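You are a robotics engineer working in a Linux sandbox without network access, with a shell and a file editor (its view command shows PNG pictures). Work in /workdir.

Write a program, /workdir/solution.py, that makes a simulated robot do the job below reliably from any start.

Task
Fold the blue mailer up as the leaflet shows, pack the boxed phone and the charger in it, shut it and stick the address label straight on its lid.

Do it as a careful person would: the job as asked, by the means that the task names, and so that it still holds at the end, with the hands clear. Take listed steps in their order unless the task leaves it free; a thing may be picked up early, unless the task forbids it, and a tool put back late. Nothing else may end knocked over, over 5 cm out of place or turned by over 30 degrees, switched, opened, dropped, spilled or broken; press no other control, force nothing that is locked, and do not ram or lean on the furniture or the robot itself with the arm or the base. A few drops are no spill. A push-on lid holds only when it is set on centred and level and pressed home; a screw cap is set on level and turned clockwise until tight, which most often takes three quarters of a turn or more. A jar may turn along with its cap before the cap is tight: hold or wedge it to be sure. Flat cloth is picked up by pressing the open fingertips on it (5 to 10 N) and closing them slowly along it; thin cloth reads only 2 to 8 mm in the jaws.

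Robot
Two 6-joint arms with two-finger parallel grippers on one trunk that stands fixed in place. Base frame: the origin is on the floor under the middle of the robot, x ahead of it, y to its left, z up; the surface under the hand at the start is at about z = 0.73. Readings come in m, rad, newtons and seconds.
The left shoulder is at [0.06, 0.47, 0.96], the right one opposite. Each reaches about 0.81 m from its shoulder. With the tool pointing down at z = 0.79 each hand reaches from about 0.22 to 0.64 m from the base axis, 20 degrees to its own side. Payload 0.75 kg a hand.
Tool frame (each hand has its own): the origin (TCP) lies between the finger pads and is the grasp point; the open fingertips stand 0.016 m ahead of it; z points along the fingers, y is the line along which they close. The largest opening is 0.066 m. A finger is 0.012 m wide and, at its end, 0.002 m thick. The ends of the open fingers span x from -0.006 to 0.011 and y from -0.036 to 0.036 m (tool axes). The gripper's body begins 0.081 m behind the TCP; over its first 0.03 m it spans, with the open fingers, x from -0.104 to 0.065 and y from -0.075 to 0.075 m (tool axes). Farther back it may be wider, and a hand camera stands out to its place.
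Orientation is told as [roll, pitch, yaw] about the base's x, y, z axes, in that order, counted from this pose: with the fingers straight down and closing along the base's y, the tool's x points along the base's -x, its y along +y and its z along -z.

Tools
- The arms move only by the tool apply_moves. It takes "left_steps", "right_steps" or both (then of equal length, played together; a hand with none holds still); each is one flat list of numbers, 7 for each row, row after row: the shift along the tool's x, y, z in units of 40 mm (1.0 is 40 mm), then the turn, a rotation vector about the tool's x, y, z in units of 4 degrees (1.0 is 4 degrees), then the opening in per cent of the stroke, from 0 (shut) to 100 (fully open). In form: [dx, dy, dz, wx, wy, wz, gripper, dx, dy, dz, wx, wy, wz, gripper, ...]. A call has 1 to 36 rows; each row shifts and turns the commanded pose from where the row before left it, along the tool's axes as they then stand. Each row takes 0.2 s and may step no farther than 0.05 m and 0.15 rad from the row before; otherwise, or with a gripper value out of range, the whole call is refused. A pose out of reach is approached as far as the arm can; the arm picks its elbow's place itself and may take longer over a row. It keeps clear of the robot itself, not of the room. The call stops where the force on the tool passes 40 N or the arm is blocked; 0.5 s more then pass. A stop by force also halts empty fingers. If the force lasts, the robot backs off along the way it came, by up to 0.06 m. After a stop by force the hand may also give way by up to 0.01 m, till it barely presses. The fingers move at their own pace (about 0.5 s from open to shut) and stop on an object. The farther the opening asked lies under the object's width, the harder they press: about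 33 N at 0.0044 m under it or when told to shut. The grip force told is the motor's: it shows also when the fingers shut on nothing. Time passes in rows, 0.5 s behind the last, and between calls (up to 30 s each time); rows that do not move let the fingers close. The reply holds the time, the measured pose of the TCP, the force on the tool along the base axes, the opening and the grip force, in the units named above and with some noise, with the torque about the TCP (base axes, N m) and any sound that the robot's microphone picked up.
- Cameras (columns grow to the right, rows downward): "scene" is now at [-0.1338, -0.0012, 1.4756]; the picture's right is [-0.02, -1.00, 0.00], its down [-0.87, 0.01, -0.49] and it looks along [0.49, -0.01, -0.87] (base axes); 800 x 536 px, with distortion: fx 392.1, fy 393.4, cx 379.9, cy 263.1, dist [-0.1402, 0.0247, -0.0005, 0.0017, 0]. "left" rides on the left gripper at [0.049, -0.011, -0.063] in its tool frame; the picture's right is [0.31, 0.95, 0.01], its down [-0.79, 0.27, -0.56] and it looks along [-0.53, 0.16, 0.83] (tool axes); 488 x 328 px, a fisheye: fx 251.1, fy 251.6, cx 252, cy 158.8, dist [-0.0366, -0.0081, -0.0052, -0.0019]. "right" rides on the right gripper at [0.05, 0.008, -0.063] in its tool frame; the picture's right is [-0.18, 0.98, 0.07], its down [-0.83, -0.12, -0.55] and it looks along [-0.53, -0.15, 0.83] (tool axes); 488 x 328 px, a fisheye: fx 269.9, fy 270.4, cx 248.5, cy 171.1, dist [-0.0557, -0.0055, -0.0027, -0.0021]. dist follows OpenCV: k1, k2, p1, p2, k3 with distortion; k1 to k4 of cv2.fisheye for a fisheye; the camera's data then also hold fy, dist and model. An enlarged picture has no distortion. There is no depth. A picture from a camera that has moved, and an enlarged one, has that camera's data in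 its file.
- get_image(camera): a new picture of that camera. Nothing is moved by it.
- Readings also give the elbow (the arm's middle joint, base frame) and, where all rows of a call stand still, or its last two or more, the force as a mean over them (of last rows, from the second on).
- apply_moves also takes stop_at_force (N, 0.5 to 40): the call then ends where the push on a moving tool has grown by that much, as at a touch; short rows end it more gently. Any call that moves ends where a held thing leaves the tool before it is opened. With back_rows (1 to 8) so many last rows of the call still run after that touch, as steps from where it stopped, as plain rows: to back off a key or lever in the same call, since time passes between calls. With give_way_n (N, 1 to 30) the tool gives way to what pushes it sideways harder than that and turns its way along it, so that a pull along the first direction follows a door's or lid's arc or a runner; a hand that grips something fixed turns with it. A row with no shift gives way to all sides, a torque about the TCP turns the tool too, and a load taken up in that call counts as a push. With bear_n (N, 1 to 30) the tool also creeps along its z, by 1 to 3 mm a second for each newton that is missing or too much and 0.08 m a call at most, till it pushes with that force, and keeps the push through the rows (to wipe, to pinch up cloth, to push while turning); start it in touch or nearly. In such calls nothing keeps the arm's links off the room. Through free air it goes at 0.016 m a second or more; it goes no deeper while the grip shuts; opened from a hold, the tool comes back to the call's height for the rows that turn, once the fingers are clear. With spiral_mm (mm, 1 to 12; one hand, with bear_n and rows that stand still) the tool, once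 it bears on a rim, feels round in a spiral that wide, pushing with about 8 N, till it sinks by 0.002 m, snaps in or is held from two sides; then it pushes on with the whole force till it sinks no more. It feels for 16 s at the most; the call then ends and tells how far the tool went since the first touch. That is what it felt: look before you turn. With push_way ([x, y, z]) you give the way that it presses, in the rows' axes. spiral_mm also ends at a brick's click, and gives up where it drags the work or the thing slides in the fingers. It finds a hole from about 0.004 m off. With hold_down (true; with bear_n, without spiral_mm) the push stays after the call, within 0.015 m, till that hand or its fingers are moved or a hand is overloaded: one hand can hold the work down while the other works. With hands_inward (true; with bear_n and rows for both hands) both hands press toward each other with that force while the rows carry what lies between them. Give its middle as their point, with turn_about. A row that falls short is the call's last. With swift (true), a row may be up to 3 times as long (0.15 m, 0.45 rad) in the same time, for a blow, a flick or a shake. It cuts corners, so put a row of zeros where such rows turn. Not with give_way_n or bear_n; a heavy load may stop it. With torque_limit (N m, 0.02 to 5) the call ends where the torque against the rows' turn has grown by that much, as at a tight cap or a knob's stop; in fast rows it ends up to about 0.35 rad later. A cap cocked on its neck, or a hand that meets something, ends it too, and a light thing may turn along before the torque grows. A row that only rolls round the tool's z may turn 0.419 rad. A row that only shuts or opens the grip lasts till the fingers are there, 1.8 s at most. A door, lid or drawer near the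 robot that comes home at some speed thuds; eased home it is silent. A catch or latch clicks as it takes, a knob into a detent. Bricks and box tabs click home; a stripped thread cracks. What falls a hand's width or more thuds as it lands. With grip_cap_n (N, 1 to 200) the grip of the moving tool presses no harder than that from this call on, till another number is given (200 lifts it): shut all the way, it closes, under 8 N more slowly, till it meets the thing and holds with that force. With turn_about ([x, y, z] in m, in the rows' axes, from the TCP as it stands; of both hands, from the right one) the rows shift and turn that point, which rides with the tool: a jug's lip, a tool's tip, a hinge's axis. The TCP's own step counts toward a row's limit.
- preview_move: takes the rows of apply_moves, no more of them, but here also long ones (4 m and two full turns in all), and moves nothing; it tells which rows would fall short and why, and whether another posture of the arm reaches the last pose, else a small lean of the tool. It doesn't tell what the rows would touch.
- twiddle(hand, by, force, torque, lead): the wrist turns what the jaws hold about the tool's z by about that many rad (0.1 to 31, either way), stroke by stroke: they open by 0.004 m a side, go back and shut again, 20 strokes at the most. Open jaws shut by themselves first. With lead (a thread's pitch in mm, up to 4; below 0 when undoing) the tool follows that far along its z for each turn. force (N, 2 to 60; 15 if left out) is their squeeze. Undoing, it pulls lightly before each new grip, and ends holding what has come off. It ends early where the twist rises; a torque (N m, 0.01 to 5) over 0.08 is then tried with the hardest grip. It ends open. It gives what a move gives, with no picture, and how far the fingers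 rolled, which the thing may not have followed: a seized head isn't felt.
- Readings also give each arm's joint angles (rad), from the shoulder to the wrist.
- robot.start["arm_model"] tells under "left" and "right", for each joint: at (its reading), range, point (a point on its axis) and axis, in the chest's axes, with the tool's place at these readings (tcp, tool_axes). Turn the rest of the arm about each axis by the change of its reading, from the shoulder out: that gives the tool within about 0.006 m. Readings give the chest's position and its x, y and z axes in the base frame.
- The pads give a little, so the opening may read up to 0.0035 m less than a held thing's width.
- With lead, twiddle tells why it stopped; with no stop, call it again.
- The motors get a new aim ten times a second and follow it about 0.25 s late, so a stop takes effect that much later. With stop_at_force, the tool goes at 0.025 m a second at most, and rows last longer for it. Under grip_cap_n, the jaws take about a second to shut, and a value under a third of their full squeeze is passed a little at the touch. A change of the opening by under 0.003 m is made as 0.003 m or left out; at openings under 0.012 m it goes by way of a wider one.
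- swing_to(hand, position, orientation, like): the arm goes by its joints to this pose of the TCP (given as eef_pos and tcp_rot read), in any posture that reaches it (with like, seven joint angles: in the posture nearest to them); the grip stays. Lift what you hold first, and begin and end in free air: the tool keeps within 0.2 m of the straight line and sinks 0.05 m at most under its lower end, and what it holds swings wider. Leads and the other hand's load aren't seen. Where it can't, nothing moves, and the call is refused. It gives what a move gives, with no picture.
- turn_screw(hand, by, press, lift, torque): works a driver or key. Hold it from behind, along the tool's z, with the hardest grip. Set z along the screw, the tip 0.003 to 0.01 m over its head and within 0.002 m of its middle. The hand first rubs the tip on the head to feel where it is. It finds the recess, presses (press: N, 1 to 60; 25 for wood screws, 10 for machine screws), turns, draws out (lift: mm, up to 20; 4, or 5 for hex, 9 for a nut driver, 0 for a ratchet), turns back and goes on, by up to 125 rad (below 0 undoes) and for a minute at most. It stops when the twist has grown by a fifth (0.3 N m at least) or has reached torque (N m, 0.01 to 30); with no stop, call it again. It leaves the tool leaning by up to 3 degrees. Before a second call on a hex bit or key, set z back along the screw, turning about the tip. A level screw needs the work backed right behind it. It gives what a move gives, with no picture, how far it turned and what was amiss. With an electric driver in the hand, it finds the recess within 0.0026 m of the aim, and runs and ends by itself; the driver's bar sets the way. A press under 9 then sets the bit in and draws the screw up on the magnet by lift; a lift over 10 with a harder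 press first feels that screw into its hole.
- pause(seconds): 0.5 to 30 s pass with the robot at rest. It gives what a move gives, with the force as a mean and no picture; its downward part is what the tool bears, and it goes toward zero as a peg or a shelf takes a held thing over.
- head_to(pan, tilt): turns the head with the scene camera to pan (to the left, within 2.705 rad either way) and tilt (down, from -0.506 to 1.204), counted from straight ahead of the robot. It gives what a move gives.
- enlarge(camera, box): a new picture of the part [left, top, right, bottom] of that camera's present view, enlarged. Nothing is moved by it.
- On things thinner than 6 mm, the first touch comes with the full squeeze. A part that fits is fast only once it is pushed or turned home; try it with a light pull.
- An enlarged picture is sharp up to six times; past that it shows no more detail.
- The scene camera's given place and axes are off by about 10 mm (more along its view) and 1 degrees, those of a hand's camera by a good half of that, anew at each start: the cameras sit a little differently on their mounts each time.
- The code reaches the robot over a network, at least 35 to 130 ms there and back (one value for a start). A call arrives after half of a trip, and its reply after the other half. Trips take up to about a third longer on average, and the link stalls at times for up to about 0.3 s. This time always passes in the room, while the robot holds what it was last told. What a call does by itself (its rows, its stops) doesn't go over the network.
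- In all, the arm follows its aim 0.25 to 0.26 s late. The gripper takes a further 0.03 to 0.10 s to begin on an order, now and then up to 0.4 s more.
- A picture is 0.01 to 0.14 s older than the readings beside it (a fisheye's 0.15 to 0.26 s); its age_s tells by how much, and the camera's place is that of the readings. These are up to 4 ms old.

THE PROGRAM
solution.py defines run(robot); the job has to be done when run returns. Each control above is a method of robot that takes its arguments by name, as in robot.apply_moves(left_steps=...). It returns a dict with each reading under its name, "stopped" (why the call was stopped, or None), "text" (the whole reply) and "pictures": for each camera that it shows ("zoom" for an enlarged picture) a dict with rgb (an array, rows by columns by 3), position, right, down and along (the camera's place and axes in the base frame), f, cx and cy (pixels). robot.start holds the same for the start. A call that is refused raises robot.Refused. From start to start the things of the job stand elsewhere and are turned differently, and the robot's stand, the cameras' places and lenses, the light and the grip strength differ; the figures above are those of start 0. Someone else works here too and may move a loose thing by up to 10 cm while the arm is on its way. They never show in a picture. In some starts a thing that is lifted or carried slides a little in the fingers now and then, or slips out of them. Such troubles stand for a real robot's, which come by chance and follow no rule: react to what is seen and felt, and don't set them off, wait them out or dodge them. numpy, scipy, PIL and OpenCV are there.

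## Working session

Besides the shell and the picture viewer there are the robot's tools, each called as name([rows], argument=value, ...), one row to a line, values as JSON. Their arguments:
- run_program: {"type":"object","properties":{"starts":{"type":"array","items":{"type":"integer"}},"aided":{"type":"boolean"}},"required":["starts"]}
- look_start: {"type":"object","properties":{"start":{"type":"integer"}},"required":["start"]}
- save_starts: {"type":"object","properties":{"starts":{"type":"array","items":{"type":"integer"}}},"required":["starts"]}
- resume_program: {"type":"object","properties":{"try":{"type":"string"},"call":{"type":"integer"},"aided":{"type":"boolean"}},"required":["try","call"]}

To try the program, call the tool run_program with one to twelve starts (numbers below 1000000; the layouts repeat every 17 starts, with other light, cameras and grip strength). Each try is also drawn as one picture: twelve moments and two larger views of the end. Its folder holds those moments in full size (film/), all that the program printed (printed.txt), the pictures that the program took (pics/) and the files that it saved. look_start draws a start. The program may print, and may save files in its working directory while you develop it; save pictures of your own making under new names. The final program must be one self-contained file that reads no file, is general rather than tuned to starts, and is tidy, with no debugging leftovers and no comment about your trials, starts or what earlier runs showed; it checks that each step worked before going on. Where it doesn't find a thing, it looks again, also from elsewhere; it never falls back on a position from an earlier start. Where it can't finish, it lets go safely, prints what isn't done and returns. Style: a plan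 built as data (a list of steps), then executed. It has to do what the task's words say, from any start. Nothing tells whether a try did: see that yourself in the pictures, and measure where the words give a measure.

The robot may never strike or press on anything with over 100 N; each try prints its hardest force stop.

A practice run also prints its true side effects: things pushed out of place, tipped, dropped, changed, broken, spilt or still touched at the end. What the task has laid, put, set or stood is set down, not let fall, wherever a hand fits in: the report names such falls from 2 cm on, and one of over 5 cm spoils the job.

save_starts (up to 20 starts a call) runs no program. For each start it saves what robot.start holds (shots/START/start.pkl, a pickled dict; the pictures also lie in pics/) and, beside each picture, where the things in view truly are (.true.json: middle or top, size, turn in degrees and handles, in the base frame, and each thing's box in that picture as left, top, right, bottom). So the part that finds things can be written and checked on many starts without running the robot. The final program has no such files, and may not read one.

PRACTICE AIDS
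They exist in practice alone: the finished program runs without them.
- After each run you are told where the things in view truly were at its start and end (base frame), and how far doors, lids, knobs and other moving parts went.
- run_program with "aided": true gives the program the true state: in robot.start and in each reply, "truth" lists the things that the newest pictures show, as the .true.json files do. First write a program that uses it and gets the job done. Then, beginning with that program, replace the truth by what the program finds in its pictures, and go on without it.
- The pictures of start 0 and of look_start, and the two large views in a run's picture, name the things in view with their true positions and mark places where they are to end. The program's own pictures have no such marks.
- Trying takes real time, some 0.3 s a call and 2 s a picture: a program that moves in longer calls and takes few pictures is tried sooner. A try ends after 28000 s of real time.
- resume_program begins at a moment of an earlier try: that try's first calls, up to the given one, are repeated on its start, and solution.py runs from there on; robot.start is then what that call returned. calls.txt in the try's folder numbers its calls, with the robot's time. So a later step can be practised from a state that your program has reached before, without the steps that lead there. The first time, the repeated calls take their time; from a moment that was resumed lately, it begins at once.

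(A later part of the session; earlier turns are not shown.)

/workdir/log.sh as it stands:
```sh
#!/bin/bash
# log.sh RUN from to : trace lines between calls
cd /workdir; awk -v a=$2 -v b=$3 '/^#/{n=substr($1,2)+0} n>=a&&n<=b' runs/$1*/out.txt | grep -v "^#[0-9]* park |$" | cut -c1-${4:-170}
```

```bash
cd /workdir && sed -n 331,600p src/h_job.py
```

```text
        self.release(OTHER[hand])

    def crease_side(self, hand):
        """Hold the outer wall down and tip the mailer over it."""
        def tipped(angle, force):
            R = turn(EX, -SIDE[hand] * angle)
            T = self.box @ pose(R, crease - R @ crease) @ inv(self.box) @ hold.T
            return Aim(T, (0, 0, -force), apply(inv(T) @ self.box, crease))

        other, crease = OTHER[hand], mm(0, 93.4 * SIDE[hand], 0)
        self.hold_side(other)
        hold = self.body.arms[other].goal
        self.park(**{hand: 0})
        self.hold_down(hand, -20, 145, tilted(-4, 14, 0), 14)
        self.go(other, tipped(0, 0), tipped(17, 4), tipped(34, 4), step=12, rest=20)
        self.go(other, tipped(17, 0), tipped(6, 0), step=12)
        self.let_go(hand, (0, 20, 70))
        self.go(other, tipped(0, 0), hold, step=12)

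    def roll_side(self, hand):
        """Push the side up by its edge, roll the inner wall over the ears and work its tab into the slot."""
        def lifting(outer, bent, force=2, off=0, up=0):
            place = spot("left inner", {"left outer": outer, "left inner": roll + bent}, (-20, 215.1, 0))[0]
            return self.at(hand, place + [0, 2 + depth / 7 + off, up - depth], tilted(-3 - outer / 15, 10, 0),
                           np.interp(outer, [35, 65], [0, 34]) * (force > 0), 1, (0, -force, 0))

        def rolling(angle):
            place, normal = spot("left inner", {"left outer": 90, "left inner": angle},
                                 (angle / 15 - 20, np.interp(angle, [30, 50, 100, 150], [188, 183, 183, 199]), 0))
            back, out = (np.interp(angle, [30, 65, 90, 130], keys) for keys in ([-8, -8, -9, -12], [10, 15, 15, 0]))
            reach = (np.interp(angle, [30, 75, 95], [112, 103, 96]) - place[1]) / np.cos(np.radians(out))
            return self.at(hand, place + np.interp(angle, [20, 90], [2, 0]) * EY, tilted(back, out, 0), reach, 1,
                           4 * normal - [0, 2, 2 * (angle > 100)])

        self.hold_side(OTHER[hand])
        self.park(**{hand: 0})
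        outer, roll = self.angles[hand + " outer"], self.angles[hand + " inner"]
        depth = np.clip(spot(hand + " inner", self.angles, (0, 215.1 * SIDE[hand], 0))[0][2] - 3, 0, 28)
        self.go(hand, lifting(outer, 0, 0, 16, 55), lifting(outer, 0, 0, 10, 5))
        self.go(hand, lifting(outer, 0, 0, 7), lifting(outer, 0), step=4)
        self.angles.update({hand + " outer": 90, hand + " inner": 180})
        self.go(hand, *[lifting(angle, min(20, angle - outer)) for angle in np.arange(outer + 10, 82 - roll, 10)],
                *map(rolling, span(roll + 32, 175, 13)), step=6)
        self.go(hand, self.on_side(hand, 20, 24), self.on_side(hand, 11, 24, 3), step=3)
        clicks = self.body.clicks
        self.go(hand, self.on_side(hand, 12), step=3, rest=4)
        self.gripped(hand, "rolled wall", 6, 12)
        for _ in range(3):
            caught = self.body.clicks > clicks
            self.go(hand, *[self.on_side(hand, 16, 0, 20, roll) for roll in (-10, -10, -10, 0)], step=3)
            if caught:
                break
        self.release(hand, 24)

    def open_lid_wide(self):
        self.hold_side("right")
        self.park(left=0)
        self.pinch_wing("left")
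        way = span(self.angles["lid"], -70, 15)[1:]
        self.angles["lid"] = -35
        self.go("left", *[self.on_wing("left", -lid / 4.5, 90, lid) for lid in way], step=12)
        self.wait(4)
        self.go("left", *[self.on_wing("left", -lid / 4.5, 90, lid) for lid in (-52, -35)], step=12)
        self.release("left", 40)

    def fold_flap(self):
        self.hold_flap("left")
        self.bend("left", 0, self.angles["flap"], 6)
        self.bend("left", 0, 138, 6)
        self.wait(8)
        self.bend("left", 0, 75, 6)

    def fold_wing(self, hand):
        def finger(angle, force=3, off=0, out=0):
            axes = lean(np.interp(angle, [0, 60, 150], [75, 90, 108]), 72, 180)
            place, normal = touching("left wing", {"back": 90, "left wing": angle}, (165, 122), axes)
            return self.at(hand, place - off * normal - out * axes[:, 2], axes, force=force * normal)

        start = self.angles[hand + " wing"]
        self.hold_flap(OTHER[hand])
        if hand in self.grips:
            self.release(hand)
        else:
            self.park(**{hand: 180})
        self.bend(OTHER[hand], 0, 75, 6)
        self.go(hand, self.at(hand, (45, 195, 150), lean(75, 72, 180)), finger(start, 0, 14, 50), finger(start, 0, 14))
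        self.go(hand, *map(finger, span(start, 155, 20)), step=8)
        self.wait(4)
        self.angles[hand + " wing"], self.spins[hand] = 90, 180
        self.go(hand, finger(135, 0), finger(110, 0), finger(90, 0), finger(90, 0, 0, 40), step=12)

    def on_lid(self, hand, lid, reach, y, axes, force=0, off=0):
        place, normal = spot("lid", {"back": 90, "lid": lid}, (110.4 + reach, y, -off))
        return self.at(hand, place, axes, force=force * normal)

    def shut_lid(self):
        """The right hand leads the lid down while the left one pushes the tuck flap in behind the front wall."""
        def lead(lid, force=3.5, off=1):
            return self.on_lid("right", lid, 50, 4, tilted(20, 54, 175), force, off)

        def tuck(lid, flap, off=0, up=0):
            axes = tilted(-18, 14, 195)
            place, normal = touching("flap", {"back": 90, "lid": lid, "flap": flap},
                                     (np.interp(lid, [54, 66], [252, 241]), 0), axes)
            return self.at("left", place - off * normal + up * EZ, axes, force=5 * normal * (off == 0))

        if self.angles["lid"] < 40:
            self.hold_flap("left")
            self.park(right=180)
            self.bend("left", 48, 78)
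        else:
            self.park(left=180, right=180)
        lid, flap = self.angles["lid"], self.angles["flap"]
        self.go("right", self.at("right", (30, 130, 150), tilted(10, 40, 180)), lead(lid, 0, 40), lead(lid, 0, 9))
        self.go("right", lead(lid), step=3)
        if "left" in self.grips:
            self.release("left", 16)
        self.angles.update(lid=53)
        self.go("right", lead(53), step=3)
        self.go("left", self.at("left", (-70, 120, 120), lean(70, 40, 160)), tuck(53, flap, 14, 10))
        self.go("left", *[tuck(53, angle) for angle in span(flap, 116, 14)], step=4)
        self.angles.update(lid=66, flap=104)
        self.play({"left": [tuck(59, 116), tuck(66, 112)], "right": [lead(59), lead(67)]}, step=3)
        self.go("left", tuck(66, 100, 3), tuck(66, 100, 16, 25), self.at("left", (-65, 60, 135), tilted(0, 15, 180)), step=20)
        self.angles.update(lid=85, flap=93)
        self.go("right", lead(76), lead(85), step=3)
        self.press_lid()
        self.go("right", lead(85, 0), lead(85, 0, 13), step=3)
        self.let_go("right", (0, 20, 40))
        self.spins.update(left=180)
        self.park(right=180)
        self.wait(10)
        self.leave_lid()

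    def press_lid(self):
        self.go("left", *[self.on_lid("left", 90, 80, 45, tilted(0, 15, 180), 0, off) for off in (50, 16)])
        self.go("left", self.on_lid("left", 90, 80, 45, tilted(0, 15, 180), 5), step=3, rest=2)

    def leave_lid(self):
        self.go("left", *[self.on_lid("left", 90, 80, 45, tilted(0, 15, 180), 0, off) for off in (0, 8)], step=2)
        self.let_go("left", (0, 20, 50))


class Packer(Folder):
    """Handles the phone, the charger and the label."""

    LABEL_PLACE = pose(p=mm(1, -16, LID_TOP))

    def reaching(self, place):
        """The left hand's lean at a place on the table: away from the robot close by, toward the shoulder far off."""
        x, y, _ = shoulder("left") - place
        if place[0] < NEAREST:
            return 0, 12
        return np.degrees(np.arctan2(y, x)), np.degrees(np.arcsin(np.clip((np.hypot(x, y) - 0.56) / 0.215, 0, 0.6)))

    def slide(self, name, goal):
        """Press two fingertips on a thing and slide it over the table."""
        def tips(place, z, force=(0, 0, 0)):
            return self.at("left", (0, 0, z), lean(azimuth, tilt, 100), 24, force=force, frame=pose(p=place))

        for attempt in range(4):
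            start = self.things[name].T[:3, 3]
            azimuth, tilt = max(self.reaching(start), self.reaching(goal), key=lambda needed: needed[1])
            self.go("left", tips(start, 90), tips(start, 35), rest=1)
            if self.stays(name, "left"):
                break
        force = 4 * unit(goal - start) - 9 * EZ
        self.go("left", tips(start, 8))
        self.go("left", tips(start, 0), tips(start, 0, -9 * EZ), step=4)
        self.go("left", tips(start, 0, force), tips(goal, 0, force), tips(goal, 0, -9 * EZ), step=8)
        self.go("left", tips(goal, 0), tips(goal, 90), step=20)

    def pick(self, name):
        def jaws(z, opening):
            return self.at("left", (0, 0, z), axes, opening, frame=frame)

        for attempt in range(4):
            thing = self.things[name]
            frame = pose(p=[*thing.T[:2, 3], self.box[2, 3]])
            self.spins["left"] = (np.degrees(yaw_of(thing.T)) - 60) % 180 + 60
            axes = lean(0, 0, self.spins["left"])
            self.go("left", jaws(110, 66), jaws(55, 66), rest=1)
            if self.stays(name, "left"):
                break
        else:
            raise Trouble(f"the {name} doesn't stay put")
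        thing = self.things[name]
        frame = flat_pose(*thing.T[:2, 3], self.box[2, 3], wrap(2 * (yaw_of(thing.T) - np.radians(self.spins["left"]))) / 2)
        self.go("left", jaws(28, 66), jaws(5, 66), step=7)
        self.go("left", jaws(5, 0), grip={"left": 0}, grip_cap_n=20, rest=6)
        width = self.gripped("left", name, 1000 * thing.size[1] - 7, 1000 * thing.size[1] + 4)
        self.grips["left"] = name
        self.go("left", jaws(40, 0), step=10, carrying=True)
        return width

    def pack(self, name, level):
        """Lay a thing lengthwise in the middle of the mailer, on what lies there up to this level."""
        def jaws(x, y, z, opening=0):
            return self.at("left", (x, y, z), lean(0, 0, 90), opening)

        self.park(left=90, right=self.spins["right"])
        width = self.pick(name)
        self.spins["left"] = 90
        self.go("left", jaws(-15, 205, 45), jaws(-10, 185, 88), jaws(-2, 0, 88), step=20, carrying=True)
        y = -self.slipped(name)
        self.go("left", jaws(-2, y, 88), jaws(-1, y, level + 25), step=15, carrying=True)
        self.go("left", jaws(-1, y, level + 5), step=4, rest=1)
        self.gripped("left", name, width - 3, width + 3)
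        self.go("left", jaws(-1, y, level + 5, width + 7), grip={"left": (width + 7) / 1000}, grip_cap_n=200, rest=2)
        self.grips.pop("left", None)
        self.go("left", jaws(-1, y, level + 25, width + 10), step=5)
        self.go("left", jaws(-4, y, 90, width + 10))

    def on_label(self, frame, azimuth, dip, opening=0, off=0, up=0):
        """An aim at the label's near right corner, which overhangs the feeder."""
        return self.at("right", np.array([-30, 19, up]) + off * turn(EZ, azimuth)[:, 0],
                       lean(azimuth, 90 - dip, azimuth + 90), opening, frame=frame)

    def peel(self):
        """Take the label off its feeder, and tell from which direction it is held."""
        def room(way):
            aim = self.on_label(self.things[LABEL].T, *way, 20, 20)
            return min(0.012, PLATFORM.clearance(apply(aim.T, wireframe(hand_parts("right", 0.02)))).min())

        for attempt in range(4):
            frame, way = self.things[LABEL].T, max([(109, 12), (106, 20), (103, 28), (101, 35), (98, 42)], key=room)
            self.go("right", self.on_label(frame, 100, 40, 20, 30, 60), self.on_label(frame, *way, 20, 25), rest=1)
            if self.stays(LABEL, "scene"):
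                break
        else:
            raise Trouble("the label's feeder doesn't stay put")
        frame = self.things[LABEL].T
        self.go("right", self.on_label(frame, *way, 20), step=5, rest=1)
        self.go("right", self.on_label(frame, *way), step=4, rest=4)
        self.grips["right"] = LABEL
        self.go("right", self.on_label(frame, *way, up=40), step=2.5)
        self.go("right", self.on_label(frame, *way, up=70))
        return way[0]

    def on_print(self, y, z, force=0, opening=40):
        return self.at("left", (0, y, z), tilted(0, 12, 90), opening, force=(0, 0, -force), on=self.LABEL_PLACE)

    def lay_label(self):
        """The left hand keeps the lid down while the label's edge lands, then pins that edge."""
        self.park(left=90, right=190)
        azimuth = self.peel()
        frame = self.box @ self.LABEL_PLACE
        self.go("right", self.on_label(frame, azimuth, 15, up=70), self.on_label(frame, azimuth, 15, up=45), step=20)
        frame = self.straightened(frame)
        self.go("left", self.on_print(55, 60), self.on_print(55, 10))
        self.go("left", self.on_print(55, 0, 5), step=4)
        self.go("right", self.on_label(frame, azimuth, 15, up=40), self.on_label(frame, azimuth, 15, up=12), step=3)
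        self.go("left", self.on_print(55, 0), self.on_print(50, 14), self.on_print(18, 14), self.on_print(18, 0),
                self.on_print(18, 0, 5), step=5)
        self.go("right", self.on_label(frame, azimuth, 15, 10, up=12), rest=3)
        self.grips.pop("right", None)
        self.go("right", self.on_label(frame, azimuth, 15, 10, 26, 12), step=2)
        self.go("right", self.on_label(frame, 100, 35, 10, 70, 70))
        self.park(right=190)
        self.go("left", self.on_print(18, 0), self.on_print(18, 15), step=5)
        for y, opening in product((0, -20, 20), (20, 60)):
            self.go("left", *[self.on_print(y, z, force, opening)
                              for z, force in ((14, 0), (0, 0), (0, 6), (0, 6), (0, 6), (0, 0), (14, 0))], step=5)
        self.let_go("left")
```

```bash
cd /workdir && cat src/i_plan.py; cat exp/dev.py exp/truth.py exp/all.py exp/r.py; cat dry.py
```

```text
class Rehearsal(Packer):
    """Goes through steps without moving, and notes where the hands and the card would be, in the mailer's frame."""

    def __init__(self, job, steps):
        super().__init__(copy.copy(job.body))
        self.body.arms = copy.deepcopy(job.body.arms)
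        self.box, self.angles = flat_pose(0.34, 0, job.box[2, 3], 0), dict(job.angles)
        self.poses, self.points = {hand: [] for hand in HANDS}, [card_points(self.angles)]
        for hand, arm in self.body.arms.items():
            arm.goal, arm.adrift = self.rest_aim(hand), False
            self.go(hand, arm.goal)
        self.move_mailer(self.box @ pose(p=mm(0, 1, 0)))
        for step in steps:
            step.action(self, *step.arguments)
            self.park_free_hands()
            self.angles.update(step.expected())
            self.points.append(card_points(self.angles))
        if self.angles["flap"] < 45:
            self.move_mailer(self.box @ pose(p=mm(0, 1, 0)))
        points = np.vstack(self.points)
        points = points[points[:, 2].argsort()]
        self.points = points[np.unique(np.round(points[:, :2] / 0.008), axis=0, return_index=True)[1]]

    def play(self, paths, **options):
        for aims in self.body.waypoints(paths, 0.03, 0):
            for hand, aim in zip(paths, aims):
                self.body.arms[hand].goal, self.body.arms[hand].opening = aim, aim.opening
                self.poses[hand].append(inv(self.box) @ aim.T)
                self.points.append(apply(self.poses[hand][-1], wireframe(hand_parts(hand, aim.opening), 5)))

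    def wait(self, seconds):
        pass

    def gripped(self, hand, what, low=1, high=4):
        return (low + high) / 2

    def pick(self, name):
        return 55

    def slipped(self, name):
        return 0

    def peel(self):
        return 109

    def straightened(self, frame):
        return frame

    def margins(self, box, obstacles):
        """The room (about mm) that joints and obstacles would leave with the mailer at this pose."""
        margins = [1000 * block.clearance(apply(box, self.points)).min() - 5 for block in obstacles]
        above = self.points[self.points[:, 2] > 0.02]
        margins.append(1000 * PLATFORM.clearance(apply(box, above)).min() - 2)
        for hand, poses in self.poses.items():
            q = inverse(hand, box @ np.array(poses[::3]))
            margins += [70 * (q[:, 2].min() - 0.5), 140 * (q[:, 4].min() - 0.26), 140 * (3.0 - np.abs(q[:, 3::2]).max())]
        return np.array(margins)


def card_points(angles):
    return np.vstack([np.linspace(face, np.roll(face, 1, 0), 8).reshape(-1, 3)
                      for face in (slab(name, angles)[0] for name in PANELS)])


class Job(Packer):
    """Looks, chooses where to work, and carries out and checks the steps."""

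    def survey(self):
        """Find the blank, and calibrate the arms and cameras on pictures of it."""
        body = self.body
        for hand in HANDS:
            body.swing(hand, self.aside(hand))
        body.call("head_to", pan=0, tilt=0.95)
        self.wide = body.look("scene")
        blank, share = find_blank(self.wide, 0.73)
        view = self.zoom(apply(blank, mm(60, 0, 0)), 0.29)
        sightings = [(view, match_blank(view, blank))]
        if share < 0.5 or sightings[0][1] is None:
            raise Trouble("the flat mailer isn't in sight")
        blank = calibrate(body, sightings, blank)[0]
        middle = flat_pose(np.clip(blank[0, 3], 0.3, 0.36), np.clip(blank[1, 3], -0.05, 0.05), blank[2, 3], 0)
        for *tip, azimuth, tilt, spin in VIEWPOINTS:
            self.play({hand: [self.at(hand, tip, lean(azimuth, tilt, spin), 66, frame=middle)] for hand in HANDS}, rest=2)
            for hand in HANDS:
                body.arms[hand].learn_lag(body.reply)
                view = body.look(hand)
                edges = match_blank(view, blank)
                sightings += [(view, edges)] if edges else []
        blank, error = calibrate(body, sightings, blank)
        if error > 1.2 or min(sum(view.camera == hand for view, _ in sightings) for hand in HANDS) < 4:
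            raise Trouble("the pictures of the flat mailer don't agree")
        self.box = blank
        self.play({hand: [Aim(self.aside(hand))] for hand in HANDS})
        for name in (PHONE, CHARGER, LABEL):
            self.locate(name)

    def aside(self, hand):
        return pose(DOWN, (0.26, 0.42 * SIDE[hand], 0.99))

    def zoom(self, middle, half):
        pixel = self.wide.project(middle)
        half = np.array([1, 0.67]) * half * self.wide.f[0] / np.linalg.norm(middle - self.wide.T[:3, 3])
        pixel = np.clip(pixel, half, self.wide.size - half)
        return self.body.look("scene", [*pixel - half, *pixel + half])

    def stays(self, name, camera):
        """Look at a thing anew, and tell whether it is still where it was."""
        before = self.things[name].T
        self.locate(name, camera)
        after = self.things[name].T
        return np.linalg.norm(after[:2, 3] - before[:2, 3]) < 0.012 and abs(wrap(2 * (yaw_of(after) - yaw_of(before)))) < 0.4

    def work_pose(self, rehearsal, box, angles):
        """The pose for the mailer, within an unhindered push from this one, that leaves the rehearsed steps most room."""
        def cost(T):
            lack = np.maximum(24 - rehearsal.margins(T, obstacles), 0)
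            return np.sqrt((lack ** 2).sum()) + 12 * abs(yaw_of(T)) + 30 * np.linalg.norm(T[:3, 3] - box[:3, 3])

        def unhindered(T):
            room = [min(block.clearance(apply(blend(box, T, s), card)).min() for block in obstacles[1:])
                    for s in np.linspace(0, 1, 8)]
            return min(room) > min(0.008, room[0] - 0.002)

        obstacles, card = [BACKDROP, self.things[LABEL], feeder_of(self.things[LABEL])], card_points(angles)
        best = np.array([0.35, 0.03, 0])
        for pitch, count in ((0.025, 4), (0.01, 2), (0.004, 1)):
            near = best + pitch * np.array(list(product(range(-count, count + 1), repeat=3))) * [1, 1, 5]
            poses = sorted([box] + [flat_pose(x, y, box[2, 3], yaw) for x, y, yaw in near], key=cost)
            goal = next(filter(unhindered, poses))
            best = np.array([*goal[:2, 3], yaw_of(goal)])
        room = [rehearsal.margins(T, obstacles).min() for T in (box, goal)]
        return box if room[0] > min(7, room[1] - 3) else goal

    def make_room(self, steps):
        for attempt in range(2):
            if self.angles["flap"] > 45:
                return
            goal = self.work_pose(Rehearsal(self, steps), self.box, self.angles)
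            if goal is self.box:
                return
            self.move_mailer(goal)
            self.park_free_hands()
            self.see()

    def swept(self):
        """The points near the table that the card and the hands will pass in the course of the job."""
        ahead, points = copy.copy(self), []
        for steps in PLAN:
            rehearsal = Rehearsal(ahead, steps)
            goal = self.work_pose(rehearsal, ahead.box, ahead.angles)
            points += [apply(blend(ahead.box, goal, s), card_points(ahead.angles)) for s in np.linspace(0.2, 1, 5)]
            points.append(apply(goal, rehearsal.points))
            ahead.box, ahead.angles = goal, rehearsal.angles
        points = np.vstack(points)
        points = points[points[:, 2] < self.box[2, 3] + 0.03]
        return np.unique(np.round(points / 0.006) * 0.006 * [1, 1, 0], axis=0)

    def clear_table(self):
        """Slide the phone and the charger out of the way of the folding and into easy reach."""
        def lack(name, shift):
            thing, other = self.things[name], self.things[CHARGER if name == PHONE else PHONE]
            way = [thing._replace(T=pose(p=s * shift) @ thing.T) for s in np.linspace(0, 1, 6)]
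            passing = [block.clearance(np.vstack([blank, other.points()]) * [1, 1, 0]).min() for block in way]
            (near, _, _), (far, left, _) = way[-1].points().min(0), way[-1].points().max(0)
            return np.maximum([0.014 - way[-1].clearance(swept).min(),
                               0.035 - way[-1].clearance(other.points() * [1, 1, 0]).min(),
                               np.linalg.norm((way[-1].T[:3, 3] - shoulder("left"))[:2]) - 0.56,
                               3 * (min(0.006, passing[0] - 0.001) - min(passing)),
                               min(0.22 - near, -shift[0]), NEAREST - way[-1].T[0, 3], min(far - 0.58, shift[0]), min(left - 0.46, shift[1])], 0).sum()

        swept, blank = self.swept(), apply(self.box, card_points(self.angles))
        shifts = [mm(x, y, 0) for x in range(-165, 166, 15) for y in range(-45, 256, 15)]
        for name in sorted((PHONE, CHARGER), key=lambda name: -self.things[name].T[1, 3]) * 2:
            now = lack(name, np.zeros(3))
            if now > 0.005:
                shift = min(shifts, key=lambda shift: lack(name, shift) + 0.02 * np.linalg.norm(shift))
                if lack(name, shift) < now - 0.004:
                    self.slide(name, self.things[name].T[:3, 3] + shift + 0.006 * unit(shift))
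                    self.go("left", Aim(self.aside("left")))
                    self.locate(name)

    def stand_clear(self):
        """Let go of everything safely and bring the hands to rest."""
        for hand in HANDS:
            if self.grips.get(hand) in (PHONE, CHARGER):
                self.set_down(hand)
        for hand in HANDS:
            if not np.allclose(self.body.arms[hand].goal.T, self.rest_aim(hand).T, atol=0.03):
                self.release(hand, min(66, 1000 * self.body.reply[hand + "_grip_width"] + 14))
        self.park(**self.spins)

    def set_down(self, hand):
        T = self.body.arms[hand].goal.T
        try:
            self.go(hand, Aim(pose(p=(self.box[2, 3] + TIP + 0.004 - T[2, 3]) * EZ) @ T), step=5, stop_at_force=12)
        except Trouble:
            self.body.resync(hand)

    def done(self, step):
        if callable(step.goal):
            return step.goal(self, *step.arguments)
        return all(low <= self.angles[name] <= high for name, (low, _, high) in step.goal.items())

    def carry_out(self, step, following):
        for attempt in range(4):
            if self.done(step):
                return
            try:
                self.make_room([step] + following)
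                step.action(self, *step.arguments)
                self.park_free_hands()
            except Trouble as trouble:
                print(f"{step.name}: {trouble}")
                self.stand_clear()
            self.angles.update(step.expected())
            self.see(*step.expected())
        if not self.done(step):
            raise Trouble("it didn't work in four tries")


class Step(namedtuple("Step", "name action arguments goal")):
    """The goal is a check, or gives for some creases the least, the usual and the greatest angle afterwards."""

    def expected(self):
        return {} if callable(self.goal) else {name: usual for name, (_, usual, _) in self.goal.items()}


VIEWPOINTS = [(50, 150, 170, 0, 10, 180), (70, 150, 115, 0, 25, 180), (20, 170, 110, 90, 5, 140),
              (40, 140, 130, 180, 25, 100), (80, 150, 105, 0, 0, 80), (40, 150, 120, 180, 25, 30),
              (0, 140, 110, 30, 30, 90), (0, 130, 120, 100, 15, 200)]

# The steps of one stage are done with the mailer in one place.
PLAN = [
    [Step("lift the edge of a wing", Job.prise_wing, (), {"left wing": (7, 11, 40)}),
     Step("raise the back wall", Job.raise_back, (), {"back": (25, 38, 100)})],
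    [Step("lift the edge of the front wall", Job.prise_front, (), {"front": (8, 13, 100)}),
     Step("fold the front wall up", Job.fold_front, (), {"front": (76, 85, 105)}),
     Step("fold the back wall up", Job.fold_back, (), {"back": (70, 80, 100)}),
     *[Step(f"fold the {hand} {wall} ear in", action, (hand,), {f"{hand} {wall} ear": (78, 90, 115)})
       for wall, action in (("back", Job.fold_back_ear), ("front", Job.fold_front_ear)) for hand in HANDS]],
    *[[Step(f"crease the {hand} side wall", Job.crease_side, (hand,), {hand + " outer": (4, 12, 95)}),
       Step(f"roll and lock the {hand} side wall", Job.roll_side, (hand,),
            {hand + " outer": (85, 90, 95), hand + " inner": (174, 180, 186)})] for hand in HANDS[::-1]],
    [Step("bend the lid back", Job.open_lid_wide, (), {"lid": (-55, -34, -26)}),
     Step("pack the boxed phone", Job.pack, (PHONE, 3), lambda job, *a: job.packed(*a)),
     Step("pack the charger", Job.pack, (CHARGER, 20), lambda job, *a: job.packed(*a))],
    [Step("fold the tuck flap", Job.fold_flap, (), {"flap": (62, 75, 110)}),
     *[Step(f"fold the {hand} wing", Job.fold_wing, (hand,), {hand + " wing": (84, 92, 120)}) for hand in HANDS[::-1]],
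     Step("shut the lid", Job.shut_lid, (), {"lid": (86, 90, 96), "flap": (80, 90, 110)}),
     Step("stick the address label on", Job.lay_label, (), lambda job: job.labelled())]]


import pickle, sys, os, traceback, time
np.set_printoptions(suppress=True, linewidth=220, precision=1)
LONG={'front':'front wall','back':'back wall','lid':'lid','flap':'tuck flap'}; SHORT={'front':'F','back':'B','lid':'L','flap':'T'}
for _s in HANDS:
    for _a,_b,_c in (('front ear','front ear','fe'),('back ear','back ear','be'),('outer','outer wall','o'),('top','wall top','t'),('inner','inner wall','i'),('wing','lid wing','w')):
        LONG[_s+' '+_a]=_s+' '+_b; SHORT[_s+' '+_a]=_s[0]+_c
class Spy:
    def __init__(s,robot): s.r=robot; s.start=robot.start; s.Refused=robot.Refused; s.n=0; s.truth={}; s.fresh={}; s.shown={}; s.note(robot.start)
    def note(s,r):
        for t in r.get('truth') or []: s.truth[t['name']]=t; s.fresh[t['name']]=t
        f=s.fresh; m=f.get('blue mailer'); P='blue mailer '
        if m and r.get('truth'):
            X=rot_z(np.radians(m['yaw']+90))[:,0]
            for par,ch,sg in (('back wall','back ear',1),('front wall','front ear',-1),('lid','lid wing',1)):
                for h in HANDS:
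                    c=f.get(P+h+' '+ch)
                    if c and P+par not in f and (par!='lid' or P+'back wall' in f):
                        a=np.array(c['axis'])*SIDE[h]; a=np.degrees(np.arctan2(sg*a[2],a@X)); a=(a+90)%360-90
                        f[P+par]={'now':a-(f[P+'back wall']['now'] if par=='lid' else 0)}
    def __getattr__(s,name):
        def f(**k):
            s.n+=1
            if name not in('get_image','enlarge'): s.fresh={}
            r=getattr(s.r,name)(**k); s.note(r)
            if r.get('stopped'): print('   STOP',s.n,r['stopped'][:160])
            for line in r['text'].split('\n'):
                key=line.split(':')[0]
                if name not in('get_image','enlarge') and not key.startswith(('left_','right_','left joints','right joints','chest','head pan','stopped','stops so')) and key!='t': print('   TEXT',s.n,line[:200])
            return r
        return f
def true_angles(spy): return {n:spy.fresh['blue mailer '+l]['now'] for n,l in LONG.items() if 'blue mailer '+l in spy.fresh}
def true_state(job):
    f=job.body.robot.fresh; P=[]; A=true_angles(job.body.robot); B=None
    for h in HANDS:
        t=A.pop(h+' top',None); i=A.pop(h+' inner',None)
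        if t is not None and i is not None: A[h+' inner']=t+i
    for n in ('front','back','left outer','right outer'):
        t=f.get('blue mailer '+LONG[n])
        if t and 'pivot' in t: P.append((PANELS[n][1],t['pivot']))
    m=f.get('blue mailer')
    if m: P.append((np.zeros(3),m['centre']))
    if m or len(P)>1:
        yaw=np.radians(m['yaw']+90) if m else yaw_of(job.box); a,b=map(np.array,zip(*P))
        x=least_squares(lambda x:np.r_[(apply(flat_pose(x[0],x[1],0,x[2]),a)-b)[:,:2].ravel(),(x[2]-yaw)*(0.057 if m else 1e-4)],[0.3,0,yaw]).x
        B=flat_pose(x[0],x[1],job.box[2,3],x[2])
    return B,A
def changes(spy):
    out=''
    for n,a in true_angles(spy).items():
        if abs(a-spy.shown.get(n,0))>=1.5: spy.shown[n]=a; out+=' %s%.0f'%(SHORT[n],a+.01)
    for n,k in (('blue mailer','box'),(PHONE,'ph'),(CHARGER,'ch'),(LABEL,'lab'),('label feeder','feed')):
        m=spy.fresh.get(n)
        if m:
            v=np.array([*np.array(m['centre'])*1000,m['yaw']+90*(k in('box','lab')),m['tilt']])
            if np.abs(v-spy.shown.get(k,0)).max()>=2: spy.shown[k]=v; out+=' %s(%.0f %.0f %.0f y%.0f t%.0f)'%(k,*v)
    return out
FINE=set(); EYES=[]; SHOW=set(); FOCUS=[20,0,50,200]
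def ints(v): return ' '.join('%d'%round(x) for x in v)
def _trace(self,paths,step=30,_play=Hands.play,**o):
    f=sys._getframe(1)
    while f.f_code.co_name=='go': f=f.f_back
    if f.f_code.co_name in FINE and len(paths)==1:
        (h,path),=paths.items()
        for a in path: _trace(self,{h:[a]},step,**o)
        return
    try:
        _play(self,paths,step,**o)
        if f.f_code.co_name=='_trace' or f.f_code.co_name in SHOW: self.zoom(apply(self.box,mm(*FOCUS[:3])),FOCUS[3]/1000); [self.body.look(h) for h in EYES]
    finally:
        b=self.body; B=self.box if self.box is not None else np.eye(4); s=''
        for h in paths:
            a=paths[h][-1]; p=apply(inv(B)@b.where(h),a.at)*1000
            if f.f_code.co_name!='park': s+=' %s[%s] e[%s] F[%s] g%.1f'%(h[0].upper(),ints(p),ints(p-apply(inv(B)@a.T,a.at)*1000),ints(np.array(b.reply[h+'_force'])@B[:3,:3]),b.reply[h+'_grip_width']*1000)
        print('#%d %s%s |%s'%(b.robot.n,f.f_code.co_name,s,changes(b.robot)))
class _P(pickle.Pickler):
    def persistent_id(s,o):
        if isinstance(o,type) and globals().get(o.__name__) is o and o.__module__==Spy.__module__: return o.__name__
class _U(pickle.Unpickler):
    def persistent_load(s,n): return globals()[n]
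def dump(o,path):
    with open(path,'wb') as f: _P(f).dump(o)
def load(path): return _U(open(path,'rb')).load()
def small(v): v=copy.copy(v); v.rgb=v.rgb.astype(np.uint8); return v
def save(job,name):
    r=job.body.robot; job.body.robot=None; rep=job.body.reply; job.body.reply={k:v for k,v in rep.items() if k!='pictures'}
    w=job.wide; job.wide=copy.copy(w); job.wide.rgb=None
    dump((job,r.n,r.truth,r.shown),'ck_%s.pkl'%name); job.body.robot=r; job.wide=w; job.body.reply=rep
def resume(spy,path):
    job,spy.n,spy.truth,spy.shown=load('/workdir/runs/'+path); job.body.robot=spy; return job
STEPS=[(s,st[i+1:]) for st in PLAN for i,s in enumerate(st)]
def steps(job,first=0,last=99):
    for k,(s,rest) in list(enumerate(STEPS))[first:last+1]:
        save(job,k); print('STEP',k,s.name,'call',job.body.robot.n,'t',round(job.body.reply['t'])); job.carry_out(s,rest)
    save(job,k+1); print('END',k+1,'call',job.body.robot.n,'t',round(job.body.reply['t']))
def run(robot):
    sys.stdout=open('out.txt','w',buffering=1); Hands.play=_trace
    try: main(Spy(robot))
    except Exception: traceback.print_exc(file=sys.stdout)
def state(job,tag=''):
    job.body.look('scene'); job.body.look('left'); job.body.look('right'); job.zoom(apply(job.box,mm(*FOCUS[:3])),FOCUS[3]/1000)
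    print('   ',tag,' '.join('%s%.0f'%(SHORT[n],a) for n,a in true_angles(job.body.robot).items()))
def hands_now(job): return {h:(job.body.where(h),job.body.reply[h+'_grip_width']) for h in HANDS}
def true_thing(job,name):
    t=job.body.robot.truth[name]; s=np.array(t['size'])
    if name==LABEL: return Block(flat_pose(*t['centre'][:2],job.box[2,3]+FEEDER_HEIGHT,np.radians(t['yaw']+90)),mm(76,56,0))
    return Block(flat_pose(*t['centre'][:2],job.box[2,3]+s[2],np.radians(t['yaw'])),s)
def _see(job,*names):
    v=job.zoom(apply(job.box,mm(60,0,40)),0.27); B,A=true_state(job)
    old=dict(job.body.robot.shown)
    for h in HANDS: old[h+' inner']=old.get(h+' inner',0)+old.pop(h+' top',0)
    job.angles.update({n:a for n,a in old.items() if n in PANELS})
    dump(dict(view=small(v),box=job.box,angles=dict(job.angles),names=names,B=B,A=A,hands=hands_now(job),truth=job.body.robot.fresh),'see_%03d.pkl'%job.body.robot.n)
    job.angles.update(A); job.box=job.box if B is None else B
    print('#%d see'%job.body.robot.n,{n:A.get(n) and round(A[n]) for n in names},changes(job.body.robot))
def snap(job,kind,name,v): dump(dict(view=small(v),box=job.box,name=name,things=dict(job.things),hands=hands_now(job),truth=job.body.robot.truth),'%s_%03d.pkl'%(kind,job.body.robot.n))
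def _locate(job,name,camera='scene'):
    if camera=='scene':
        snap(job,'area',name,job.zoom(np.array([0.42,-0.3 if name==LABEL else 0.27,0.75]),0.33))
        v=job.zoom(true_thing(job,name).T[:3,3],0.12)
    else: v=job.body.look(camera)
    snap(job,'thing',name,v); job.things[name]=true_thing(job,name); print('#%d locate'%job.body.robot.n,name,changes(job.body.robot))
def _slipped(job,name):
    snap(job,'held',name,job.body.look('left')); snap(job,'held',name,job.zoom(apply(job.box,mm(0,0,85)),0.12))
    return 1000*apply(inv(job.box),job.body.robot.truth[name]['centre'])[1]
def _packed(job,name,level):
    snap(job,'packed',name,job.zoom(apply(job.box,mm(0,0,30)),0.12))
    return np.abs(apply(inv(job.box),job.body.robot.truth[name]['centre'])).max()<0.04
def _straightened(job,frame):
    snap(job,'held',LABEL,job.zoom(apply(frame,mm(0,0,35)),0.1)); return frame
def _labelled(job):
    snap(job,'packed',LABEL,job.zoom(apply(job.box,mm(0,0,60)),0.12))
    return np.abs(apply(inv(job.box),job.body.robot.truth[LABEL]['centre'])[:2]).max()<0.04
Job.see,Job.locate,Job.slipped,Job.packed,Job.straightened,Job.labelled=_see,_locate,_slipped,_packed,_straightened,_labelled
def main(robot):
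    job=Job(Body(robot)); job.survey(); save(job,'cal'); print('CAL call',robot.n,job.box[:3,3]*1000,np.degrees(yaw_of(job.box)),robot.truth.get('blue mailer'))
    job.clear_table(); job.park_free_hands(); job.see(); steps(job)
def main(robot):
    job=resume(robot,'054_start8/ck_10.pkl'); FINE.add('roll_side'); EYES.append('left'); FOCUS[:]=[0,-80,60,150]; job.roll_side('right'); state(job)
"""offline kinematic dry run of the whole plan on a saved start: python3 dry.py START [v]"""
exec(open('/workdir/lib.py').read()); exec(open('/workdir/exp/truth.py').read())
import itertools, functools
from scipy.spatial import ConvexHull
def dense(P):
    H=ConvexHull(P); E={tuple(sorted(e)) for s in H.simplices for e in itertools.combinations(s,2)}
    return np.vstack([P]+[P[a]+(P[b]-P[a])*np.linspace(0,1,2+int(np.linalg.norm(P[b]-P[a])/0.006))[1:-1,None] for a,b in E]),np.unique(np.round(H.equations,6),axis=0),P.mean(0),np.linalg.norm(P-P.mean(0),axis=1).max()
@functools.lru_cache(None)
def parts(o,h): return dict(zip('f1 f2 root1 root2 rail cam d405 motor'.split(),map(dense,hand_parts(h,o/1000))))
PAN={n:dense(slab(n,{}).reshape(-1,3)) for n in PANELS}
def gap(A,TA,B,TB):
    X=inv(TB)@TA
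    if np.linalg.norm(apply(X,A[2])-B[2])>A[3]+B[3]+.012: return 99
    a=(apply(X,A[0])@B[1][:,:3].T+B[1][:,3]).max(1).min(); b=(apply(inv(X),B[0])@A[1][:,:3].T+A[1][:,3]).max(1).min()
    return min(a,b)*1000
def clear(job,st,h):
    out={}
    def put(k,g,what):
        if k not in out or g<out[k][0]: out[k]=(g,what)
    T,o=st[h]; o2=OTHER[h]; PP={m:job.box@panel_pose(m,job.angles) for m in PAN} if V else {}
    for n,P in parts(round(o*1000),h).items():
        W=apply(T,P[0]); put('plat',1000*PLATFORM.clearance(W).min(),h[0]+n)
        for k,b in job.things.items(): put(k,1000*(feeder_of(b) if k==LABEL else b).clearance(W).min(),h[0]+n)
        if not V: continue
        if n[0]!='f': put('table',(W[:,2].min()-job.box[2,3])*1000,h[0]+n)
        for m,Q in parts(round(st[o2][1]*1000),o2).items(): put('hands',gap(P,T,Q,st[o2][0]),h[0]+n+'/'+m)
        for m,Q in PAN.items():
            if n[0]=='f' and m=='floor': continue
            put('fing' if n[0]=='f' else 'body',gap(P,T,Q,PP[m]),h[0]+n+'/'+m)
    return out
class Dry:
    Refused=KeyError
    def __init__(s,k): s.n=0; s.start,s.truth=shot(k); s.fresh={}
ROWS=[]; _cf=Arm.command_for
def cf(self,goal):
    r=_cf(self,goal); ROWS.append((self.hand,self.q.copy(),{h:(a.goal.T,a.opening if goal.opening is None or a is not self else goal.opening) for h,a in job.body.arms.items() if a.goal})); return r
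Arm.command_for=cf
def call(self,name,**k):
    self.robot.n+=1; r=dict(self.reply); r['stopped']=None
    r['t']+=k.get('seconds',0)+0.7+0.2*len(k.get('left_steps',k.get('right_steps',[])))/7
    for h,a in self.arms.items():
        if a.q is None: continue
        T=forward(h,a.q)[0]; r[h+'_eef_pos']=T[:3,3]; r[h+'_tcp_rot']=Rotation.from_matrix(T[:3,:3]@DOWN).as_euler('xyz'); r[h+'_joint angles']=np.insert(a.q,2,0); r[h+'_grip_width']=max(a.opening,0.002)
    self.reply=r; return r
Body.call=call; _mv=Body.move
def mv(self,paths,*a,**k):
    ROWS.clear(); r=_mv(self,paths,*a,**k); best={}
    for h,q,st in ROWS[::-3]:
        for key,v in clear(job,st,h).items():
            if key not in best or v[0]<best[key][0]: best[key]=v
    Q=np.array([q for _,q,_ in ROWS]); f=sys._getframe(1)
    while f.f_code.co_name in('go','play','mv2'): f=f.f_back
    w=' '.join('%s %.0f(%s)'%(k,*v) for k,v in best.items() if v[0]<(3 if k=='fing' else 8 if V else 4) and not(f.f_code.co_name in('pick','slide','peel') and k in job.things) and not (k=='fing' and globals()['STEP']<0.016))
    if Q[:,4].min()<0.28: w+=' q5 %.2f'%Q[:,4].min()
    if Q[:,2].min()<0.5: w+=' q3 %.2f'%Q[:,2].min()
    if abs(Q[:,3::2]).max()>2.95: w+=' q46 %.2f'%abs(Q[:,3::2]).max()
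    if Q[:,4].max()>2.05: w+=' q5 %.2f'%Q[:,4].max()
    key=(f.f_code.co_name,re.sub(r'[-0-9.]+(?=[( ]|$)','',w))
    if w and (V or key not in SEEN): SEEN.add(key); print('  %s<%s:%d %s'%(f.f_code.co_name,f.f_back.f_code.co_name,f.f_lineno,'+'.join(h[0] for h in paths)),w)
def mv2(self,paths,step,**k): globals()['STEP']=step; mv(self,paths,step,**k)
Body.move=mv2
DONE=set(); SEEN=set(); import warnings; warnings.simplefilter('ignore')
Job.see=lambda *a:None; Job.stays=lambda *a:True; Job.gripped=Rehearsal.gripped; Job.straightened=lambda s,f:(DONE.add(LABEL),f)[1]; Job.locate=lambda *a:None
Job.slipped=lambda s,n:(DONE.add(n),s.things.pop(n),0)[2]; Job.packed=lambda s,n,l:n in DONE; Job.labelled=lambda s:LABEL in DONE
_sl=Job.slide
def sl(s,n,g): print(' slide',n,ints(s.things[n].T[:2,3]*1000),'->',ints(g[:2]*1000)); _sl(s,n,g); s.things[n].T[:3,3]=g
Job.slide=sl; _wp=Job.work_pose
def wp(s,r,b,a):
    g=_wp(s,r,b,a)
    if sys._getframe(1).f_code.co_name=='make_room' and g is not b: print(' pose',CUR[:22],ints([*g[:2,3]*1000,np.degrees(yaw_of(g))]),'|',' '.join('%s%.0f'%(n,m) for n,m in zip('back label feed plat Lq3: Lq5: Lq6: Rq3: Rq5: Rq6:'.split(),r.margins(g,[BACKDROP,s.things[LABEL],feeder_of(s.things[LABEL])])) if m<14))
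    return g
Job.work_pose=wp
V='v' in sys.argv
for k in [int(a) for a in sys.argv[1:] if a!='v']:
    robot=Dry(k); job=Job(Body(robot)); DONE.clear(); SEEN.clear(); m=robot.truth['blue mailer']; t0=time.time()
    job.box=flat_pose(*m['centre'][:2],m['foot_top_z'][0],np.radians(m['yaw']+90)); print('START',k,m['centre'],m['yaw']+90)
    for n,d in ((PHONE,dict(centre=[.45,.38],yaw=0,size=[.132,.056,.017])),(CHARGER,dict(centre=[.3,.42],yaw=0,size=[.056,.04,.017]))): robot.truth.setdefault(n,d)
    job.things={n:true_thing(job,n) for n in (PHONE,CHARGER,LABEL)}
    for h in HANDS: job.body.swing(h,job.aside(h))
    try:
        job.clear_table(); job.park_free_hands()
        for s,rest in STEPS:
            CUR=s.name
            if V: print(s.name,round(job.body.reply['t']))
            job.carry_out(s,rest)
    except Trouble as e: print("TROUBLE",e,[(f.name,f.lineno) for f in traceback.extract_tb(e.__traceback__)][1:4])
    print(' t',round(job.body.reply['t']),'cpu',round(time.time()-t0))
```

```bash
cd /workdir && ./log.sh 054_start8 28 75 200
```

```text
#30 survey L[-29 425 248] e[-1 0 1] F[3 -1 0] g65.9 R[-126 -409 248] e[0 0 1] F[4 1 0] g65.9 | feed(550 -302 764 y-90 t0)
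#32 locate boxed phone 
#34 locate charger 
#36 locate address label 
CAL call 36 [337.6   1.  726.8] 6.690867016215552 {'name': 'blue mailer', 'centre': [0.338, 0.002, 0.728], 'size': [0.186, 0.103, 0.003], 'yaw': -83.0, 'tilt': 0, 'foot_top_z': [0.727, 0.73]}
#38 see {} 
STEP 0 lift the edge of a wing call 38 t 46
#40 move_mailer L[39 126 9] e[-1 3 0] F[-3 3 4] g0.0 R[40 -123 9] e[0 0 0] F[-1 -2 1] g0.0 |
#41 move_mailer L[40 125 3] e[0 2 1] F[0 3 20] g0.0 R[40 -123 2] e[0 0 0] F[0 -1 14] g0.0 |
#42 move_mailer L[14 125 3] e[6 -1 1] F[1 0 7] g0.0 R[9 -122 3] e[4 -1 1] F[3 2 6] g0.0 | box(312 -1 728 y6 t0)
#43 move_mailer L[42 122 79] e[2 -1 -1] F[-1 1 -4] g0.0 R[41 -125 79] e[1 -2 -1] F[1 0 -3] g0.0 |
#45 see {} 
#47 prise_wing L[120 140 101] e[0 0 1] F[-3 5 0] g64.4 |
#48 prise L[166 70 9] e[0 -1 0] F[-3 4 2] g64.4 |
#49 prise L[165 70 5] e[-1 -1 3] F[-1 0 19] g64.4 |
#50 prise L[166 72 4] e[0 2 2] F[-6 11 21] g58.3 |
#51 prise L[167 74 4] e[1 3 2] F[-4 11 19] g50.8 | lw30
#52 prise L[169 69 10] e[3 -2 7] F[0 2 -2] g34.6 | lw10 box(314 -4 728 y5 t0)
#53 prise L[166 72 18] e[0 1 -2] F[3 -4 -3] g65.9 |
#54 prise L[166 70 71] e[0 -1 1] F[4 -6 -2] g65.9 |
#56 see {'left wing': None} 
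STEP 1 raise the back wall call 56 t 85
#57 hold_down R[-11 -56 9] e[-1 -1 0] F[0 -1 2] g0.0 |
#58 hold_down R[-11 -56 2] e[-1 -1 0] F[1 2 20] g0.0 |
#60 raise_back L[176 140 8] e[0 -2 -1] F[-5 2 3] g36.0 |
#61 raise_back L[178 120 2] e[2 0 -1] F[-4 3 3] g36.0 |
#62 raise_back L[175 101 21] e[-1 -3 1] F[1 -4 0] g1.8 | B2 lw39
#63 swing_back L[76 108 122] e[-1 -2 -1] F[-2 -2 2] g1.8 | B71 L10 lw-1 box(310 -3 728 y8 t0)
#64 let_go R[-29 -87 60] e[0 -1 -1] F[3 3 -3] g0.0 |
#66 swing_back L[22 109 124] e[2 -1 2] F[2 -2 -2] g1.8 | B94 L13 lw-6 box(309 -3 731 y7 t1)
#67 swing_back L[123 109 103] e[0 0 -2] F[4 0 -5] g1.8 | B50 L2 lw14 box(312 -1 729 y7 t0)
#68 release L[122 108 101] e[1 -1 -1] F[2 -1 -5] g40.0 | B44 lw9
#69 release L[106 176 114] e[0 -1 0] F[3 -2 -4] g40.0 | B41
#72 see {'back': 41} 
STEP 2 lift the edge of the front wall call 72 t 138
#74 move_mailer L[18 125 8] e[-2 2 -1] F[0 0 2] g0.0 R[21 -123 11] e[1 0 2] F[-1 -1 2] g0.0 |
#75 move_mailer L[18 125 3] e[-2 2 1] F[-2 6 18] g0.0 R[21 -124 2] e[1 -1 0] F[1 -1 17] g0.0 |
```

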